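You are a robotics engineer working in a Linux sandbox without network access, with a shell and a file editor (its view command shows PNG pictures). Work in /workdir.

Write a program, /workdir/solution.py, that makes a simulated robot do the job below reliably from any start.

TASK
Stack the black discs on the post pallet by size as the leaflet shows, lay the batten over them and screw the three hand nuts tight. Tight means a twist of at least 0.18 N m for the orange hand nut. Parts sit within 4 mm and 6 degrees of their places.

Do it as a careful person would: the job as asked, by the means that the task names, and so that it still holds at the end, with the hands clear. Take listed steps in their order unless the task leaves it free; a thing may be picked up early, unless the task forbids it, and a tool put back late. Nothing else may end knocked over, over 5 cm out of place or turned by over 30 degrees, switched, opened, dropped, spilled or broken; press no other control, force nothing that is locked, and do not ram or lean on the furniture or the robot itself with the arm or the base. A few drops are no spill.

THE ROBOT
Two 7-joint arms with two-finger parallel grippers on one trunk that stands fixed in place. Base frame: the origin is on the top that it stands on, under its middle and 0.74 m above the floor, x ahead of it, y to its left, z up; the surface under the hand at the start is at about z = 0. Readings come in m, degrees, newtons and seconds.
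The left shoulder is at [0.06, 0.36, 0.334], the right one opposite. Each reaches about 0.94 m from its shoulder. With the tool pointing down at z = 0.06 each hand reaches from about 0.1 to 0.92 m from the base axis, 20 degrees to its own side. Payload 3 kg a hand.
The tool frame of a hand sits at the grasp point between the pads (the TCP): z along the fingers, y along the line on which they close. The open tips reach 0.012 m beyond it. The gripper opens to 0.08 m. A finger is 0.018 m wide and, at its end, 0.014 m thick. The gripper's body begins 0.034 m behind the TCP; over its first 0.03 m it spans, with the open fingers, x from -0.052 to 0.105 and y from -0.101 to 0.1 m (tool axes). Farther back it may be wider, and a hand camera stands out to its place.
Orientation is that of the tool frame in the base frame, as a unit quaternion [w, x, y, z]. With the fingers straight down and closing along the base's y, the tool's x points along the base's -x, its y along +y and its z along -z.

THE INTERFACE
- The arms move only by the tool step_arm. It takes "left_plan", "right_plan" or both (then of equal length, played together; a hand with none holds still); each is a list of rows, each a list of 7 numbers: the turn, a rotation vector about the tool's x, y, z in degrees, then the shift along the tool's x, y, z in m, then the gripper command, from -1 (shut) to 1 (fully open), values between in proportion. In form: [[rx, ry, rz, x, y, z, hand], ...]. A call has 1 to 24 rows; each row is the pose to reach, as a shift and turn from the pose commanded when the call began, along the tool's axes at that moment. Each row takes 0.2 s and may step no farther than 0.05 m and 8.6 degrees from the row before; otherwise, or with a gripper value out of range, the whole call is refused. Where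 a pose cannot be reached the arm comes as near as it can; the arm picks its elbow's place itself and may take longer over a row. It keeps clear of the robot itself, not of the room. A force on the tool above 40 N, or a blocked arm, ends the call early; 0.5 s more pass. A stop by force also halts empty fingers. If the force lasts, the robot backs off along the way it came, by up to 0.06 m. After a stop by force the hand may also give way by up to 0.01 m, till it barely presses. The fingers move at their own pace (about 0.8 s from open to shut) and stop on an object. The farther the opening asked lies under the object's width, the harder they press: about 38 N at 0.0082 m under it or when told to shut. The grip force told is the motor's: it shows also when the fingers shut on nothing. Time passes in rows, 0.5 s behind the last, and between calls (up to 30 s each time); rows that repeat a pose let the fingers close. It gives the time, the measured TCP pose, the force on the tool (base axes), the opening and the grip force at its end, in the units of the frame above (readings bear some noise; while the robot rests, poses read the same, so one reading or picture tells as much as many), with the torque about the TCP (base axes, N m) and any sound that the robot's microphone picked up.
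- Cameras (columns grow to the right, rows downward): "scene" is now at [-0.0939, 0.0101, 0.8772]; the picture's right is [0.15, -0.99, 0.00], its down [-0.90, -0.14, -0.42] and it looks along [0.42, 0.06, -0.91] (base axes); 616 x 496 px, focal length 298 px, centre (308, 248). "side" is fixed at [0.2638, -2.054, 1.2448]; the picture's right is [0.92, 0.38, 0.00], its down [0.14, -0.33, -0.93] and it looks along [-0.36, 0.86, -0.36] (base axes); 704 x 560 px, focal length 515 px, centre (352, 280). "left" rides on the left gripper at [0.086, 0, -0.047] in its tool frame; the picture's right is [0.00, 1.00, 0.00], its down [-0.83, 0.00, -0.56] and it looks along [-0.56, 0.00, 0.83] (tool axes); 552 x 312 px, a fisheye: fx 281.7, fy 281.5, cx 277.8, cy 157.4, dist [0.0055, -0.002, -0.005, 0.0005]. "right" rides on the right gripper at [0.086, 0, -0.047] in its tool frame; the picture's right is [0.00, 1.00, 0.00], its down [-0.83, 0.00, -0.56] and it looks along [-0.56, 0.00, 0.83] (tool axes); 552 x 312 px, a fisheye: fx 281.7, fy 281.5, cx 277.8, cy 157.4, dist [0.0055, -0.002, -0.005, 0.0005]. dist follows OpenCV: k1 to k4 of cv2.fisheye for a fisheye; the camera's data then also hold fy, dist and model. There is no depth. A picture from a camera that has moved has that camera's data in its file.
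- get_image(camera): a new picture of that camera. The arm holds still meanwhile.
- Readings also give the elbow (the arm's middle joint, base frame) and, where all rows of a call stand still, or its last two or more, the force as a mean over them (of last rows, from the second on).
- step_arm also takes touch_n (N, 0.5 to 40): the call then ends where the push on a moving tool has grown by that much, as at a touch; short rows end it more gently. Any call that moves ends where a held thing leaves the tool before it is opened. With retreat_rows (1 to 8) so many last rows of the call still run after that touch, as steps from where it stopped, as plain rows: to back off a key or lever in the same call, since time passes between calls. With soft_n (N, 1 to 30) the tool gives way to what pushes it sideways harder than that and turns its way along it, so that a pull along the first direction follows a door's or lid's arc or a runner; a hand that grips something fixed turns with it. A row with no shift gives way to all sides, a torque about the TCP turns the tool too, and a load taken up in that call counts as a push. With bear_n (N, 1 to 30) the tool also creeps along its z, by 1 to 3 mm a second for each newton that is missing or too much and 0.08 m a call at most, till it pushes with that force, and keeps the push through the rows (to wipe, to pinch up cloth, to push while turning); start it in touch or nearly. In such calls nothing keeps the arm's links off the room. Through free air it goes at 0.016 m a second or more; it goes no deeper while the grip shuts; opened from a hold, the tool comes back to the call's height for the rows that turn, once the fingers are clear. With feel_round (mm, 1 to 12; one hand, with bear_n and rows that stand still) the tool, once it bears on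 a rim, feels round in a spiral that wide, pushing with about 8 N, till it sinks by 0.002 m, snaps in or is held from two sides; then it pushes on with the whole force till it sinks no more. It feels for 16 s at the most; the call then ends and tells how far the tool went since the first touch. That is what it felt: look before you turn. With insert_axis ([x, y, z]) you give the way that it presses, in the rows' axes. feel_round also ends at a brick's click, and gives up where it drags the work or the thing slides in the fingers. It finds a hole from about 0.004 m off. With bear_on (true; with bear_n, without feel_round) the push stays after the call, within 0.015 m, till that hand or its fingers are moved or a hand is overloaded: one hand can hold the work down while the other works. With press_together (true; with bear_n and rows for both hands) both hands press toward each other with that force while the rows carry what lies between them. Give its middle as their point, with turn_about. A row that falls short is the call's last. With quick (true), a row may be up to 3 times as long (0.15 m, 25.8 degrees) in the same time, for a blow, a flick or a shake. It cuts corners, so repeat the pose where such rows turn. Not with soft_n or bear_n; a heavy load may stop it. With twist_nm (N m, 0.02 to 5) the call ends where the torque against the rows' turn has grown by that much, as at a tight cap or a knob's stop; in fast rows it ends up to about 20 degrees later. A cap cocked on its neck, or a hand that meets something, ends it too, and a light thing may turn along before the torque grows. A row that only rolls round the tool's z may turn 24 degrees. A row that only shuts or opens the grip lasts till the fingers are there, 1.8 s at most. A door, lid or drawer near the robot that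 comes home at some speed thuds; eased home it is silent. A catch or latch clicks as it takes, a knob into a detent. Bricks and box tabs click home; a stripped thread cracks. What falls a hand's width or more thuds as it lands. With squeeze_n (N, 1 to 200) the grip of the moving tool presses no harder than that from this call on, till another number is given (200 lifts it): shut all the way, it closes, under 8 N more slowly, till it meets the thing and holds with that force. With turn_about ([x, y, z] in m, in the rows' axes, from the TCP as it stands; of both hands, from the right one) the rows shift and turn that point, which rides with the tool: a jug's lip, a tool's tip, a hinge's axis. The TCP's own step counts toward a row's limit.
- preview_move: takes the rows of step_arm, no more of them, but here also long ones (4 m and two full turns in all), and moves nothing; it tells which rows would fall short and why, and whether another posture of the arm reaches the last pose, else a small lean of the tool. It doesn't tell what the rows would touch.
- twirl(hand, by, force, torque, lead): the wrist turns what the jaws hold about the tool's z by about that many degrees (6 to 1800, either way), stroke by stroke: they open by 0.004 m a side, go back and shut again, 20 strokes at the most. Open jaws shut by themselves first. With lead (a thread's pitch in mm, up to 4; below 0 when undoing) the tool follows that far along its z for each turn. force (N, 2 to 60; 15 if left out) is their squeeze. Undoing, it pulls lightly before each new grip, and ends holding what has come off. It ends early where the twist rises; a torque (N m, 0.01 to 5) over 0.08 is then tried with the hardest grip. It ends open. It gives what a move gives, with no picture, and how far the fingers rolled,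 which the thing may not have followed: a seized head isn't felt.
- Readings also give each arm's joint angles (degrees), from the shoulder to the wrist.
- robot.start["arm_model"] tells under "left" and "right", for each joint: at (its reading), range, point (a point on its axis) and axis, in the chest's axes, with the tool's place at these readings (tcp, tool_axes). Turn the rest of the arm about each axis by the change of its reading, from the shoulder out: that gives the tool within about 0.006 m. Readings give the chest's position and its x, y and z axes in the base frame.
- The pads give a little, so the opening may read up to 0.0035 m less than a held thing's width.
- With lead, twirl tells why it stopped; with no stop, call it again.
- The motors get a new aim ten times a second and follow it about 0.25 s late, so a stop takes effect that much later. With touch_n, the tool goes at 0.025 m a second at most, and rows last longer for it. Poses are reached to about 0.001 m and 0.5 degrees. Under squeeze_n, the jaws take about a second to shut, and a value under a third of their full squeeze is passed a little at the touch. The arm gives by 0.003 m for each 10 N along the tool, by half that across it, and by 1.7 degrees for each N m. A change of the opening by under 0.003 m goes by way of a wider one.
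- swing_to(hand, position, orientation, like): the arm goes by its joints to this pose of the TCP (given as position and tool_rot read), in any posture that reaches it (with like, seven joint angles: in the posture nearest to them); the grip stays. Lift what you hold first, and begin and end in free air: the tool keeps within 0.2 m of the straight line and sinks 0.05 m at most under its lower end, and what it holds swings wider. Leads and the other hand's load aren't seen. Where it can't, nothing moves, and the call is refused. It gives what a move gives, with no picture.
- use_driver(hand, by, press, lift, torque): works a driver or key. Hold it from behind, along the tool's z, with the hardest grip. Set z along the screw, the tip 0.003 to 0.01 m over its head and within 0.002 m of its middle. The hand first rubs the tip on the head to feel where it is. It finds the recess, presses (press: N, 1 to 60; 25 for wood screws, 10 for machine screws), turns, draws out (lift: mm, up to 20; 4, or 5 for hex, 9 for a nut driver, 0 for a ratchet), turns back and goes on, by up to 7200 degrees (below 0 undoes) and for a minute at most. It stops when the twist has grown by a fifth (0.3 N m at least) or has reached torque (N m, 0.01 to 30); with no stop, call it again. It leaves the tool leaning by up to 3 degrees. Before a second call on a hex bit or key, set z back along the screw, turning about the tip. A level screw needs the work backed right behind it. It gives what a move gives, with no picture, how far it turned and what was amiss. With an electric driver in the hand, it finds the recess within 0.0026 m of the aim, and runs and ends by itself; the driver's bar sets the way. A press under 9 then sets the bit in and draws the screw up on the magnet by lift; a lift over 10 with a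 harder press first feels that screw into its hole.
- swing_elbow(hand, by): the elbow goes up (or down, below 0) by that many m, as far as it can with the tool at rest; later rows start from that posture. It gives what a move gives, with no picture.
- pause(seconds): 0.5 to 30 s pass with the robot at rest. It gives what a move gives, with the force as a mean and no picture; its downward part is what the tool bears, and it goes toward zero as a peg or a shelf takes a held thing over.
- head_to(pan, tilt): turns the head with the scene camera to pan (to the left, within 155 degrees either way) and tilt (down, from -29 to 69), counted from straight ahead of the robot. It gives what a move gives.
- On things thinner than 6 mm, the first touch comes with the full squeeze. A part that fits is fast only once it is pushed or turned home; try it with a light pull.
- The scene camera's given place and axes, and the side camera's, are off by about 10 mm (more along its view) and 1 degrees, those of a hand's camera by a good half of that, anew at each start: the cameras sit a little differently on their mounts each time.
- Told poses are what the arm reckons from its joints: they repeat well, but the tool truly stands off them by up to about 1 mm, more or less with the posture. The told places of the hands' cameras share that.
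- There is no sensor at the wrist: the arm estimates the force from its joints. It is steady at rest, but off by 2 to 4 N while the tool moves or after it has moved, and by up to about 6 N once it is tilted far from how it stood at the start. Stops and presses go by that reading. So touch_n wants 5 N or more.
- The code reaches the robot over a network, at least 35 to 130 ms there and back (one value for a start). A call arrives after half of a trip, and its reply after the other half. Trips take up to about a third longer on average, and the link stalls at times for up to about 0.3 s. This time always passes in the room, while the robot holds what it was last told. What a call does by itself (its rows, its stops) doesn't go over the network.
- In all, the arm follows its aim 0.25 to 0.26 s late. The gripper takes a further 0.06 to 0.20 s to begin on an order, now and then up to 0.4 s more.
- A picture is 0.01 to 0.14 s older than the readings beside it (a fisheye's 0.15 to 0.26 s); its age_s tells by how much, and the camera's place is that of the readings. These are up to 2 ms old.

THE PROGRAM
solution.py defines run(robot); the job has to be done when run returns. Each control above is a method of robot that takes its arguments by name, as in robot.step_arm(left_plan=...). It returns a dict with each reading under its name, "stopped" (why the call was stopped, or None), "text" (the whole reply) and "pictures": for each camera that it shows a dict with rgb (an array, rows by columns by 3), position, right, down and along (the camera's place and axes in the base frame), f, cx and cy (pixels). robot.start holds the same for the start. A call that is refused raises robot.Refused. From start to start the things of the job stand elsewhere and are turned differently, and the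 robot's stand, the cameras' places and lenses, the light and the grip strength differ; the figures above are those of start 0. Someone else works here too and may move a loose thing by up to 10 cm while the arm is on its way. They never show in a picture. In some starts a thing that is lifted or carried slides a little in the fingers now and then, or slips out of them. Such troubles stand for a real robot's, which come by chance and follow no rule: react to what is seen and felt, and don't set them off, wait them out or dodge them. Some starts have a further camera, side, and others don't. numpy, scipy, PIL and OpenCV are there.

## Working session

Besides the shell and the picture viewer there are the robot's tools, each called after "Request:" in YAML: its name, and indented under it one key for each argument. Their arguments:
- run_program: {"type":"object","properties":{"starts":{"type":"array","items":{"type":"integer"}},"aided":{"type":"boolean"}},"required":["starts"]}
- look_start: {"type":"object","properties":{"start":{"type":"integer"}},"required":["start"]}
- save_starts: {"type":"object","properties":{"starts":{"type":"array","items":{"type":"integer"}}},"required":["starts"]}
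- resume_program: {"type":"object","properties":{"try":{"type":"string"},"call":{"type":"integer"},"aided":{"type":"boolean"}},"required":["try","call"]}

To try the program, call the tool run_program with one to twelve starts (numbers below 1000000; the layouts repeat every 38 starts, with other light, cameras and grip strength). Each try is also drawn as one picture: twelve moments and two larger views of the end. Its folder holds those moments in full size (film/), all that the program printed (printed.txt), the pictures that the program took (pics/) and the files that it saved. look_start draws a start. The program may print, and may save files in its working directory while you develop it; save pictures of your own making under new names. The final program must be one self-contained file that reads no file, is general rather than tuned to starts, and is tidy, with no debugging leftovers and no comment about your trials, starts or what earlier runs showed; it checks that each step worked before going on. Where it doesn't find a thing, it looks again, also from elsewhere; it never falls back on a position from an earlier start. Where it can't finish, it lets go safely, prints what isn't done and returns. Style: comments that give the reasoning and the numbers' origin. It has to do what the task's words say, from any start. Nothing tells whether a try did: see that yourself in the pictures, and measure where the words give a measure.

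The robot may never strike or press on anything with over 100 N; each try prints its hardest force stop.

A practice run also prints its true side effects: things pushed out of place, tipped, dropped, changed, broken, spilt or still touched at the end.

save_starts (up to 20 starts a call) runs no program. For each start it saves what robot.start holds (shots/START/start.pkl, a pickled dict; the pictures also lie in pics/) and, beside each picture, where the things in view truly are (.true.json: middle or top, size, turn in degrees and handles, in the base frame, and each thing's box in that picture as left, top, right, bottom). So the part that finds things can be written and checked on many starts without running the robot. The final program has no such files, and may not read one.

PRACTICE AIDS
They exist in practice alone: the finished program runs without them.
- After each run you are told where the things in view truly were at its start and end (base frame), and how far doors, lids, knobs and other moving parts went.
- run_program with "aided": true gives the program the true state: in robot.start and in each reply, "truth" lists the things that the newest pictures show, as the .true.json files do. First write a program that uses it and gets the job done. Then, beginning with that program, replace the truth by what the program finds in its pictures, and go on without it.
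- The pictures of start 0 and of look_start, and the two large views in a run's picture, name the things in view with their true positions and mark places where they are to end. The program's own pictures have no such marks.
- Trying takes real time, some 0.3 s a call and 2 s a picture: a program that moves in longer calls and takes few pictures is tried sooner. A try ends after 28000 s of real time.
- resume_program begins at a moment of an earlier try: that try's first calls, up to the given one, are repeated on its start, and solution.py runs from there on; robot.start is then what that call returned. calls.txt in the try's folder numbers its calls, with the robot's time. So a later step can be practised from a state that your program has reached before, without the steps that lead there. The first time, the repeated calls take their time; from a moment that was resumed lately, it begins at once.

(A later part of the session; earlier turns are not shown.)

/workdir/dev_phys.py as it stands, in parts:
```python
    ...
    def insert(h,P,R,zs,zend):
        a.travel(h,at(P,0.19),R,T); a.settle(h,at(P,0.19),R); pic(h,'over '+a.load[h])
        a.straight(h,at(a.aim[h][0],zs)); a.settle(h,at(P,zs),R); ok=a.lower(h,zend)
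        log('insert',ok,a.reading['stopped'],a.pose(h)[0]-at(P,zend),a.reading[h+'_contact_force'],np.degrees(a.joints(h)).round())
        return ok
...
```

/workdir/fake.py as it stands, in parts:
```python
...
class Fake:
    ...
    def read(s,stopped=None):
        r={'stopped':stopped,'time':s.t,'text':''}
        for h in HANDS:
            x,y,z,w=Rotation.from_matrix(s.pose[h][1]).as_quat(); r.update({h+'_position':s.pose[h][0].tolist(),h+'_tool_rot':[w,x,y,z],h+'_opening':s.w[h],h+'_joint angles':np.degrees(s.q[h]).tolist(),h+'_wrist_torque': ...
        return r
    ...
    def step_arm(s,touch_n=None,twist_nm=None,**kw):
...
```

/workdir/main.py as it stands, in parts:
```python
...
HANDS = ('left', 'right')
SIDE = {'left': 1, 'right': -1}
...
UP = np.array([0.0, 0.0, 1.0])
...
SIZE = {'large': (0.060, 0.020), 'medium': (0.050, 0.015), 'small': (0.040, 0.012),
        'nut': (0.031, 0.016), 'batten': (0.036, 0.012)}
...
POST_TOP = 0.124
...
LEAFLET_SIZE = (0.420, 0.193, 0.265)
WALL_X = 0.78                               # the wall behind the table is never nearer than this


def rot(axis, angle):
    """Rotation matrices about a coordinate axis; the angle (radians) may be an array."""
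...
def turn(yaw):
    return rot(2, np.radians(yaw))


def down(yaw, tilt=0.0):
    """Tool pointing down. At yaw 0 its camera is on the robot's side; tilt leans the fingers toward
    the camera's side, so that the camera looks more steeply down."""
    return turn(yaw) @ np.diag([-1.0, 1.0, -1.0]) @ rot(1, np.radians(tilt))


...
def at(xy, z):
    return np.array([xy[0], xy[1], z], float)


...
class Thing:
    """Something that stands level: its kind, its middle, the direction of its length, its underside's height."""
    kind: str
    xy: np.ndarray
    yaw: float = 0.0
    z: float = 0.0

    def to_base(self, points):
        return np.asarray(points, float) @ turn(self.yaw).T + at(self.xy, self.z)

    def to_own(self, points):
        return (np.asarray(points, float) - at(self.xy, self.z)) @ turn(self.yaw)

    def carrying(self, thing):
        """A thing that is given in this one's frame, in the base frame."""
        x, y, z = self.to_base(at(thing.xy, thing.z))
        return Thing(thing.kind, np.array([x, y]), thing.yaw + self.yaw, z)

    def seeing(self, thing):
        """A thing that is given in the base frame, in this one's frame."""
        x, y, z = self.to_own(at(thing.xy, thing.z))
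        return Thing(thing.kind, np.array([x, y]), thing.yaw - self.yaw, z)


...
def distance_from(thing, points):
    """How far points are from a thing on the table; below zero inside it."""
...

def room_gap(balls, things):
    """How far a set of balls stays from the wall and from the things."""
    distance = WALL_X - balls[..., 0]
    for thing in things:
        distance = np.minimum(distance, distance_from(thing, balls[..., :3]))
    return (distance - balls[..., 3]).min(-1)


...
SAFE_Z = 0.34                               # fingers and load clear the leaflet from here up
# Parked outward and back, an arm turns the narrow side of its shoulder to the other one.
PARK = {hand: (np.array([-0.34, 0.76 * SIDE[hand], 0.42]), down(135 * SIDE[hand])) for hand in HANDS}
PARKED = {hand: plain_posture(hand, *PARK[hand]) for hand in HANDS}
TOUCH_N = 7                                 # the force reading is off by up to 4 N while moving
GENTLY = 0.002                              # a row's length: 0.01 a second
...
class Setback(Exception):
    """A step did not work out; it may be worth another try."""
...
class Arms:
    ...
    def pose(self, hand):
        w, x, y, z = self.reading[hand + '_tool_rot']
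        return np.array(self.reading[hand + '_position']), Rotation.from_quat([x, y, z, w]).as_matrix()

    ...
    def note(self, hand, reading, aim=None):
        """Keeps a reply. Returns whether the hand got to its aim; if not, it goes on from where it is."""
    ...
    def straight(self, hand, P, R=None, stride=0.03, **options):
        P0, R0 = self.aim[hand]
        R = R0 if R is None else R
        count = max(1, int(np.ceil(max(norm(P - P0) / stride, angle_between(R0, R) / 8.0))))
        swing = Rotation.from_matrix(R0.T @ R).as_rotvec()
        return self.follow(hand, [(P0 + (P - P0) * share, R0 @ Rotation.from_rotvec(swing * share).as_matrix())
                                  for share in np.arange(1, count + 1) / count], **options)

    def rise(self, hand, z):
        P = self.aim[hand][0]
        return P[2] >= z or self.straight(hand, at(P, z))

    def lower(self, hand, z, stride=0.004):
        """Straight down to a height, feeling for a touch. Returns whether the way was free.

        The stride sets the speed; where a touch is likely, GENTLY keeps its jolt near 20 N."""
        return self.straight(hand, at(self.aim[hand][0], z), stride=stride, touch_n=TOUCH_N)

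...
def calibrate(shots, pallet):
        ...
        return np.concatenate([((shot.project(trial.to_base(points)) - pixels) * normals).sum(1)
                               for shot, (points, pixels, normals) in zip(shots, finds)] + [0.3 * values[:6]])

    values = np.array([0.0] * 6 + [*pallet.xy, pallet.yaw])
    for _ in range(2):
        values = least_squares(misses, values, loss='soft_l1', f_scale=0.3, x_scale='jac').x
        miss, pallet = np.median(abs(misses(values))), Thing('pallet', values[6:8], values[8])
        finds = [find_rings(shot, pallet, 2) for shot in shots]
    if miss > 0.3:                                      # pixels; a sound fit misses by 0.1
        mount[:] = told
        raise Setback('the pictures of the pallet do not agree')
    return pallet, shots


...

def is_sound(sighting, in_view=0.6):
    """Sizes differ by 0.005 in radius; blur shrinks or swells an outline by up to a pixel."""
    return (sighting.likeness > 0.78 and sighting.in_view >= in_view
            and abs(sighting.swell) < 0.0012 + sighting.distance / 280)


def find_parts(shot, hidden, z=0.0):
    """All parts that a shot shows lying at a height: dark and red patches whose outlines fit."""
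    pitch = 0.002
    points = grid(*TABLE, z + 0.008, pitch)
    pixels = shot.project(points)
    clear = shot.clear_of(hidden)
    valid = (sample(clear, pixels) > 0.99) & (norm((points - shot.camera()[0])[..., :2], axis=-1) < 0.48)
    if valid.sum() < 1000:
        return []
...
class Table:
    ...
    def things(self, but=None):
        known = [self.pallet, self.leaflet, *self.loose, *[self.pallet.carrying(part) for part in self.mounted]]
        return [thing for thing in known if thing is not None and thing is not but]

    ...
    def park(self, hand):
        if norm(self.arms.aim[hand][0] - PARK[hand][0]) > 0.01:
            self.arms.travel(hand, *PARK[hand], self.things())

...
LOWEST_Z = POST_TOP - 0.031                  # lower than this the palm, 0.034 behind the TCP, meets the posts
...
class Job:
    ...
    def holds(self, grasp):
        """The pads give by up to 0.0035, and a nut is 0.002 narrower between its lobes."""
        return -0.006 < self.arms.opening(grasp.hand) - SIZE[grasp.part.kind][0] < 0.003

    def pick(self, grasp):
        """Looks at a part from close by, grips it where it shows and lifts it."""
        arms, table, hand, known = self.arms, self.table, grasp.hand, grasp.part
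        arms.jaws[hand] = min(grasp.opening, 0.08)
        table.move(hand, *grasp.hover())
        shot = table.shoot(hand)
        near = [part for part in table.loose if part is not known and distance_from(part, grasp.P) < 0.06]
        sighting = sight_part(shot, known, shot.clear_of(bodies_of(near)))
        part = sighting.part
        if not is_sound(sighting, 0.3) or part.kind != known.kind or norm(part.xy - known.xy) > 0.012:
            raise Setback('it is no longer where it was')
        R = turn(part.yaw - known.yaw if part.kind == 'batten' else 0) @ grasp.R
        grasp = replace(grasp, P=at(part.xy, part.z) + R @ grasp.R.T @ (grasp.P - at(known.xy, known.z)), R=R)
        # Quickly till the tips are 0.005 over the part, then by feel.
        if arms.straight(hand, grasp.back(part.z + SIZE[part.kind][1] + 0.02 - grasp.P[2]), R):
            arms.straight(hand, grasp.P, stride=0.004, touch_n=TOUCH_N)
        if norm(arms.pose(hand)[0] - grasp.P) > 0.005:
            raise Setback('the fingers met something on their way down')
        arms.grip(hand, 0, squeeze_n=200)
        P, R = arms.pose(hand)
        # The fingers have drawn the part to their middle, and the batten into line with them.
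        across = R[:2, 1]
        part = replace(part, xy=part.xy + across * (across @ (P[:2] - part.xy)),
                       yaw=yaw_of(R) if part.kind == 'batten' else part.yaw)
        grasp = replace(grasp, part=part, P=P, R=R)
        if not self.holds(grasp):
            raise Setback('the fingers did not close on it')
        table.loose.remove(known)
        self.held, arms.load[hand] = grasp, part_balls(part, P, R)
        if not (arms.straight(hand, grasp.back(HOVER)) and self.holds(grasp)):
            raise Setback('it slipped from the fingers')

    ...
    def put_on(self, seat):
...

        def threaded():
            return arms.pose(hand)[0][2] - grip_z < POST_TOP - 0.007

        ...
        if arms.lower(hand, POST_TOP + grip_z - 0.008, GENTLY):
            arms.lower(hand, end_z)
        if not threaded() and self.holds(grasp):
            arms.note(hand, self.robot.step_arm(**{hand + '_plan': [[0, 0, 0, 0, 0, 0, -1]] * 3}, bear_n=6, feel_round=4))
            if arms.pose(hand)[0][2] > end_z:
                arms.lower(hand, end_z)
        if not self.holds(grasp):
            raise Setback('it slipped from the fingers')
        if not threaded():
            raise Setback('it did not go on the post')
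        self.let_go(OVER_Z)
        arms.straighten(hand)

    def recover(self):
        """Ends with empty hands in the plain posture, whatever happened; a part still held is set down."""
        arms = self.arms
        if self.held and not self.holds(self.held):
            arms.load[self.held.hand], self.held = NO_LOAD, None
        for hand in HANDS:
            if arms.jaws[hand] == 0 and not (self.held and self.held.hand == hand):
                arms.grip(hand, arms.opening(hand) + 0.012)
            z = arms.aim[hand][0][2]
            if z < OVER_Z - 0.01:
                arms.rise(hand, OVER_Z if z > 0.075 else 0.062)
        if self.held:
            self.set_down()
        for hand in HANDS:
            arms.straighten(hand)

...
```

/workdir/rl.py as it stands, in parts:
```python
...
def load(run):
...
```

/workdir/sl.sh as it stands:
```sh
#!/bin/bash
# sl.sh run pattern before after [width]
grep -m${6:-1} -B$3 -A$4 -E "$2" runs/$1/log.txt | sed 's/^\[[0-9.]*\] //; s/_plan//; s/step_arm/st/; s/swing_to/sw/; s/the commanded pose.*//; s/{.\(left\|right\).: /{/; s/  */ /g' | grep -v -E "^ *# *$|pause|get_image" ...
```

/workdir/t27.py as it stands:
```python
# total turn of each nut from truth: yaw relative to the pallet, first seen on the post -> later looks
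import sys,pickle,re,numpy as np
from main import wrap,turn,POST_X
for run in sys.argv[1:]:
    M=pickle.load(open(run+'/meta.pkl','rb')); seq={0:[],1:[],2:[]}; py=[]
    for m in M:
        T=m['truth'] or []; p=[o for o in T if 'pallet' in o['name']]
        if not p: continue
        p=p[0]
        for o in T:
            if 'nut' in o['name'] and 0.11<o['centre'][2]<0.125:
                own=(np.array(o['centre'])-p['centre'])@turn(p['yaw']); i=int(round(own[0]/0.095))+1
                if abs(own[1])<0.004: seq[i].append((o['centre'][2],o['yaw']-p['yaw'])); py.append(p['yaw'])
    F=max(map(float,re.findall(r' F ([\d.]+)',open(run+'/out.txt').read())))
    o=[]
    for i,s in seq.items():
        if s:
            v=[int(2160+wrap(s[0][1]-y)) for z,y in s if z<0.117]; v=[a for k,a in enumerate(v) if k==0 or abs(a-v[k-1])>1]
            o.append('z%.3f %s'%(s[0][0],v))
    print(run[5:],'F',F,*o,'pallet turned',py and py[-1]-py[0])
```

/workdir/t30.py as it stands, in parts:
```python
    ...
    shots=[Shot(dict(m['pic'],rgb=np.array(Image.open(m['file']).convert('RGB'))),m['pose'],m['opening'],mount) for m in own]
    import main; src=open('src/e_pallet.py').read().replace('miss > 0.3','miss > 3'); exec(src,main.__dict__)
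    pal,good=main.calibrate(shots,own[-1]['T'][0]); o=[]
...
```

```bash
cd /workdir
python3 - <<'E'
def edit(p,*pairs):
    s=open(p).read()
    for a,b in pairs:
        if isinstance(a,tuple):
            i=s.index(a[0]); k=s.index(a[1],i) if a[1] else len(s); s=s[:i]+b+s[k:]
        else:
            assert a in s,(p,a); s=s.replace(a,b)
    open(p,'w').write(s)
import inspect; open('ed.py','w').write('''def edit(p,*pairs):
    s=open(p).read()
    for a,b in pairs:
        if isinstance(a,tuple):
            i=s.index(a[0]); k=s.index(a[1],i) if a[1] else len(s); s=s[:i]+b+s[k:]
        else:
            assert a in s,(p,a); s=s.replace(a,b)
    open(p,'w').write(s)
''')
edit('src/a_head.py',
 ("WALL_X = 0.78                               # the wall behind the table is never nearer than this\n",""),
 (('    """Something that stands level','    def carrying'),'''    """Its kind, the middle of its underside, the direction of its length, and how far it has tumbled that way."""
    kind: str
    xy: np.ndarray
    yaw: float = 0.0
    z: float = 0.0
    lean: float = 0.0

    def axes(self):
        return turn(self.yaw) @ rot(1, np.radians(self.lean)) if self.lean else turn(self.yaw)

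    def to_base(self, points):
        return np.asarray(points, float) @ self.axes().T + at(self.xy, self.z)

    def to_own(self, points):
        return (np.asarray(points, float) - at(self.xy, self.z)) @ self.axes()

    def middle(self):
        return self.to_base(SIZE[self.kind][1] / 2 * UP)

'''))
edit('src/b_arm.py',
 (('def room_gap',None),'''def wall_behind(things):
    """How near the wall may be: the leaflet stands before it, and till that is found the table's depth of 0.68 counts."""
    length, depth, _ = LEAFLET_SIZE
    return max((thing.xy[0] + abs(turn(thing.yaw)[0, :2]) @ (length, depth) / 2
                for thing in things if thing.kind == 'leaflet'), default=0.68)


def room_gap(balls, things):
    """How far a set of balls stays from the wall and from the things."""
    distance = wall_behind(things) - balls[..., 0]
    for thing in things:
        distance = np.minimum(distance, distance_from(thing, balls[..., :3]))
    return (distance - balls[..., 3]).min(-1)
'''))
edit('src/c_motion.py',
 (('# Parked outward and back','PARKED ='),'''# Parked outward and back, an arm turns the narrow side of its shoulder to the other one. It reaches out
# so far that its upper arm leans; upright, that would leave the shoulder free to turn.
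PARK = {hand: (np.array([-0.39, 0.81 * SIDE[hand], 0.42]), down(135 * SIDE[hand])) for hand in HANDS}
'''))
edit('src/e_pallet.py',("if miss > 0.3:                                      # pixels; a sound fit misses by 0.1","if miss > 0.6:                                      # pixels; the arm's own errors leave 0.1 to 0.3"))
edit('src/f_parts.py',
 (('def is_sound','def find_parts'),'''def is_sound(sighting, in_view=0.6, likeness=0.78):
    """Sizes differ by 0.005 in radius; blur shrinks or swells an outline by up to a pixel."""
    return (sighting.likeness > likeness and sighting.in_view >= in_view
            and abs(sighting.swell) < 0.0012 + sighting.distance / 280)


'''))
edit('src/h_job.py',
 ("        if not is_sound(sighting, 0.3) or","        # Less of the outline will do than in a search; it may merge with the dark under the deck.\n        if not is_sound(sighting, 0.3, 0.5) or"),
 (("\n        def threaded():","        if not self.holds(grasp):\n            raise Setback('it slipped from the fingers')\n        if not threaded"),'''        # A jolt of the joints may pass for a touch, so the hand tries twice before it feels round for the post.
        entered = any(arms.lower(hand, POST_TOP + grip_z - 0.007, GENTLY) for _ in range(2) if self.holds(grasp))
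        if not entered and self.holds(grasp):
            arms.note(hand, self.robot.step_arm(**{hand + '_plan': [[0, 0, 0, 0, 0, 0, -1]] * 3}, bear_n=6, feel_round=4))
            entered = arms.pose(hand)[0][2] < POST_TOP + grip_z - 0.004
        # A nut is taken down till it meets the thread.
        end_z = max(LOWEST_Z, seat.z + grip_z + (-0.002 if seat.kind == 'nut' else 0.001))
        if entered and arms.pose(hand)[0][2] > end_z:
            arms.lower(hand, end_z, GENTLY if seat.kind == 'nut' else 0.004)
'''),
 ("        if not threaded():\n","        if not entered:\n"),
 (("        for hand in HANDS:\n            self.arms.rise(hand, PARK","        for hand in HANDS:\n            self.table.park(hand)\n        self.table.find_all"),'''        for hand in HANDS:                   # up, and in from the wall
            self.arms.rise(hand, PARK[hand][0][2])
            P = self.arms.aim[hand][0]
            self.arms.straight(hand, P - (max(P[0] - 0.48, 0), 0, 0))
'''))
E
./build.sh; python3 - <<'E'
import sys; sys.path.insert(0,'/workdir')
from main import *
import pickle
print(np.degrees(PARKED['left']).round())
o=[]
for n in range(38):
    st=pickle.load(open(f'/workdir/shots/{n}/start.pkl','rb')); o.append([*st['left_position'],*st['right_position']])
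o=np.array(o); print(o.min(0),o.max(0))
E
(timeout 570 python3 fake.py 0 0 12 18 19 5 > /tmp/a.txt & timeout 570 python3 fake.py 0 0 26 32 17 33 > /tmp/b.txt; wait); cat /tmp/a.txt /tmp/b.txt | cut -c1-330 | sed 's/calls.*cpu/cpu/; s/\[2200 2200 2200\]//'
```

```text
[-135.   14.   -0.   87.    0.   79.    0.]
[ 0.4961 -0.0854  0.2547  0.3389 -0.5239  0.2551] [ 0.6619  0.3695  0.3622  0.6549 -0.0681  0.3639]
12 sim 1262 cpu 30 on 16  room 0.011 links row t=0[0.589 0.333 0.362] lL0 lL15 mL15 mL0 mR15 sL15 bR15 nL55 nR-15 nR45 | Done.
18 sim 893 cpu 13 on 16  room 0.013 links row t=469[0.219 0.178 0.016] lL45 nL15 | Done.
19 sim 906 cpu 13 on 16  room 0.009 links row t=584[0.42  0.34  0.018] lL30 nL30 | Done.
5 sim 978 cpu 16 on 16  room 0.007 robot row t=146[0.173 0.246 0.24 ] lL-15 mR0 sR15 nL15 | Done.
26 sim 1213 cpu 23 on 16  room 0.002 tips row t=564[ 0.4   -0.28   0.016] lL40 mL15 mR0 mR55 sR15 sR0 sR0 sL30 nR30 | Done.
32 sim 952 cpu 16 on 16  room 0.014 tips row t=663[ 0.396 -0.014  0.133] lR-15 mL-15 sR0 nL0 | Done.
17 sim 920 cpu 15 on 16  room 0.012 links row t=0[0.641 0.227 0.375] lL45 sL0 nL30 | Done.
33 sim 994 cpu 20 on 16  room 0.011 tips row t=352[ 0.152 -0.265  0.019] lL30 mL15 mR50 sR30 sL30 | Done.
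```

```bash
cd /workdir && wc -l src/*.py && cat build.sh && cat src/a_head.py
```

```text
  104 src/a_head.py
  163 src/b_arm.py
  270 src/c_motion.py
   91 src/d_shot.py
  141 src/e_pallet.py
  213 src/f_parts.py
  168 src/g_table.py
  434 src/h_job.py
   15 src/i_run.py
 1599 total
#!/bin/bash
# usage: build.sh [extra dev file ...]
cd /workdir; cat src/[a-z]_*.py > main.py; cat main.py "$@" > solution.py; python3 -m pyflakes main.py 2>/dev/null; python3 -c "import ast;ast.parse(open('solution.py').read())"
"""Load the post pallet: 3 large, 4 medium and 5 small discs, the batten, three hand nuts.

Everything is found with the two hand cameras, whose mounts are first calibrated on the pallet.
Lengths are in metres and in the base frame; angles are in degrees unless a comment says otherwise.
"""
from dataclasses import dataclass, replace
from itertools import chain

import cv2
import numpy as np
from numpy.linalg import norm
from scipy.optimize import least_squares
from scipy.spatial.transform import Rotation

HANDS = ('left', 'right')
SIDE = {'left': 1, 'right': -1}
OTHER = {'left': 'right', 'right': 'left'}
UP = np.array([0.0, 0.0, 1.0])

# The parts as they measure: (diameter or width, height), and how many of each the leaflet asks for.
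SIZE = {'large': (0.060, 0.020), 'medium': (0.050, 0.015), 'small': (0.040, 0.012),
        'nut': (0.031, 0.016), 'batten': (0.036, 0.012)}
COUNT = {'large': 3, 'medium': 4, 'small': 5, 'batten': 1, 'nut': 3}
DISCS = ('large', 'medium', 'small')        # the leaflet's order, which is also that of the posts
BATTEN_LENGTH = 0.250

# The pallet, in its own frame: x runs from the post for large discs to that for small ones.
DECK_SIZE = (0.300, 0.140)
DECK_Z = 0.034
POST_X = (-0.095, 0.0, 0.095)
POST_RADIUS = 0.004
POST_TOP = 0.124
STACK_TOP = 0.094                           # every full stack is 0.060 high

# The leaflet is a folded card that stands like a tent: length, depth at the foot, height.
LEAFLET_SIZE = (0.420, 0.193, 0.265)


def rot(axis, angle):
    """Rotation matrices about a coordinate axis; the angle (radians) may be an array."""
    angle = np.asarray(angle, float)
    R = np.zeros(angle.shape + (3, 3))
    i, j = (axis + 1) % 3, (axis + 2) % 3
    R[..., axis, axis] = 1
    R[..., i, i] = R[..., j, j] = np.cos(angle)
    R[..., j, i] = np.sin(angle)
    R[..., i, j] = -np.sin(angle)
    return R


def turn(yaw):
    return rot(2, np.radians(yaw))


def down(yaw, tilt=0.0):
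    """Tool pointing down. At yaw 0 its camera is on the robot's side; tilt leans the fingers toward
    the camera's side, so that the camera looks more steeply down."""
    return turn(yaw) @ np.diag([-1.0, 1.0, -1.0]) @ rot(1, np.radians(tilt))


def yaw_of(R):
    return np.degrees(np.arctan2(-R[0, 1], R[1, 1]))


def wrap(angle, period=360.0):
    return (angle + period / 2) % period - period / 2


def at(xy, z):
    return np.array([xy[0], xy[1], z], float)


@dataclass(eq=False)
class Thing:
    """Its kind, the middle of its underside, the direction of its length, and how far it has tumbled that way."""
    kind: str
    xy: np.ndarray
    yaw: float = 0.0
    z: float = 0.0
    lean: float = 0.0

    def axes(self):
        return turn(self.yaw) @ rot(1, np.radians(self.lean)) if self.lean else turn(self.yaw)

    def to_base(self, points):
        return np.asarray(points, float) @ self.axes().T + at(self.xy, self.z)

    def to_own(self, points):
        return (np.asarray(points, float) - at(self.xy, self.z)) @ self.axes()

    def middle(self):
        return self.to_base(SIZE[self.kind][1] / 2 * UP)

    def carrying(self, thing):
        """A thing that is given in this one's frame, in the base frame."""
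        x, y, z = self.to_base(at(thing.xy, thing.z))
        return Thing(thing.kind, np.array([x, y]), thing.yaw + self.yaw, z)

    def seeing(self, thing):
        """A thing that is given in the base frame, in this one's frame."""
        x, y, z = self.to_own(at(thing.xy, thing.z))
        return Thing(thing.kind, np.array([x, y]), thing.yaw - self.yaw, z)
```

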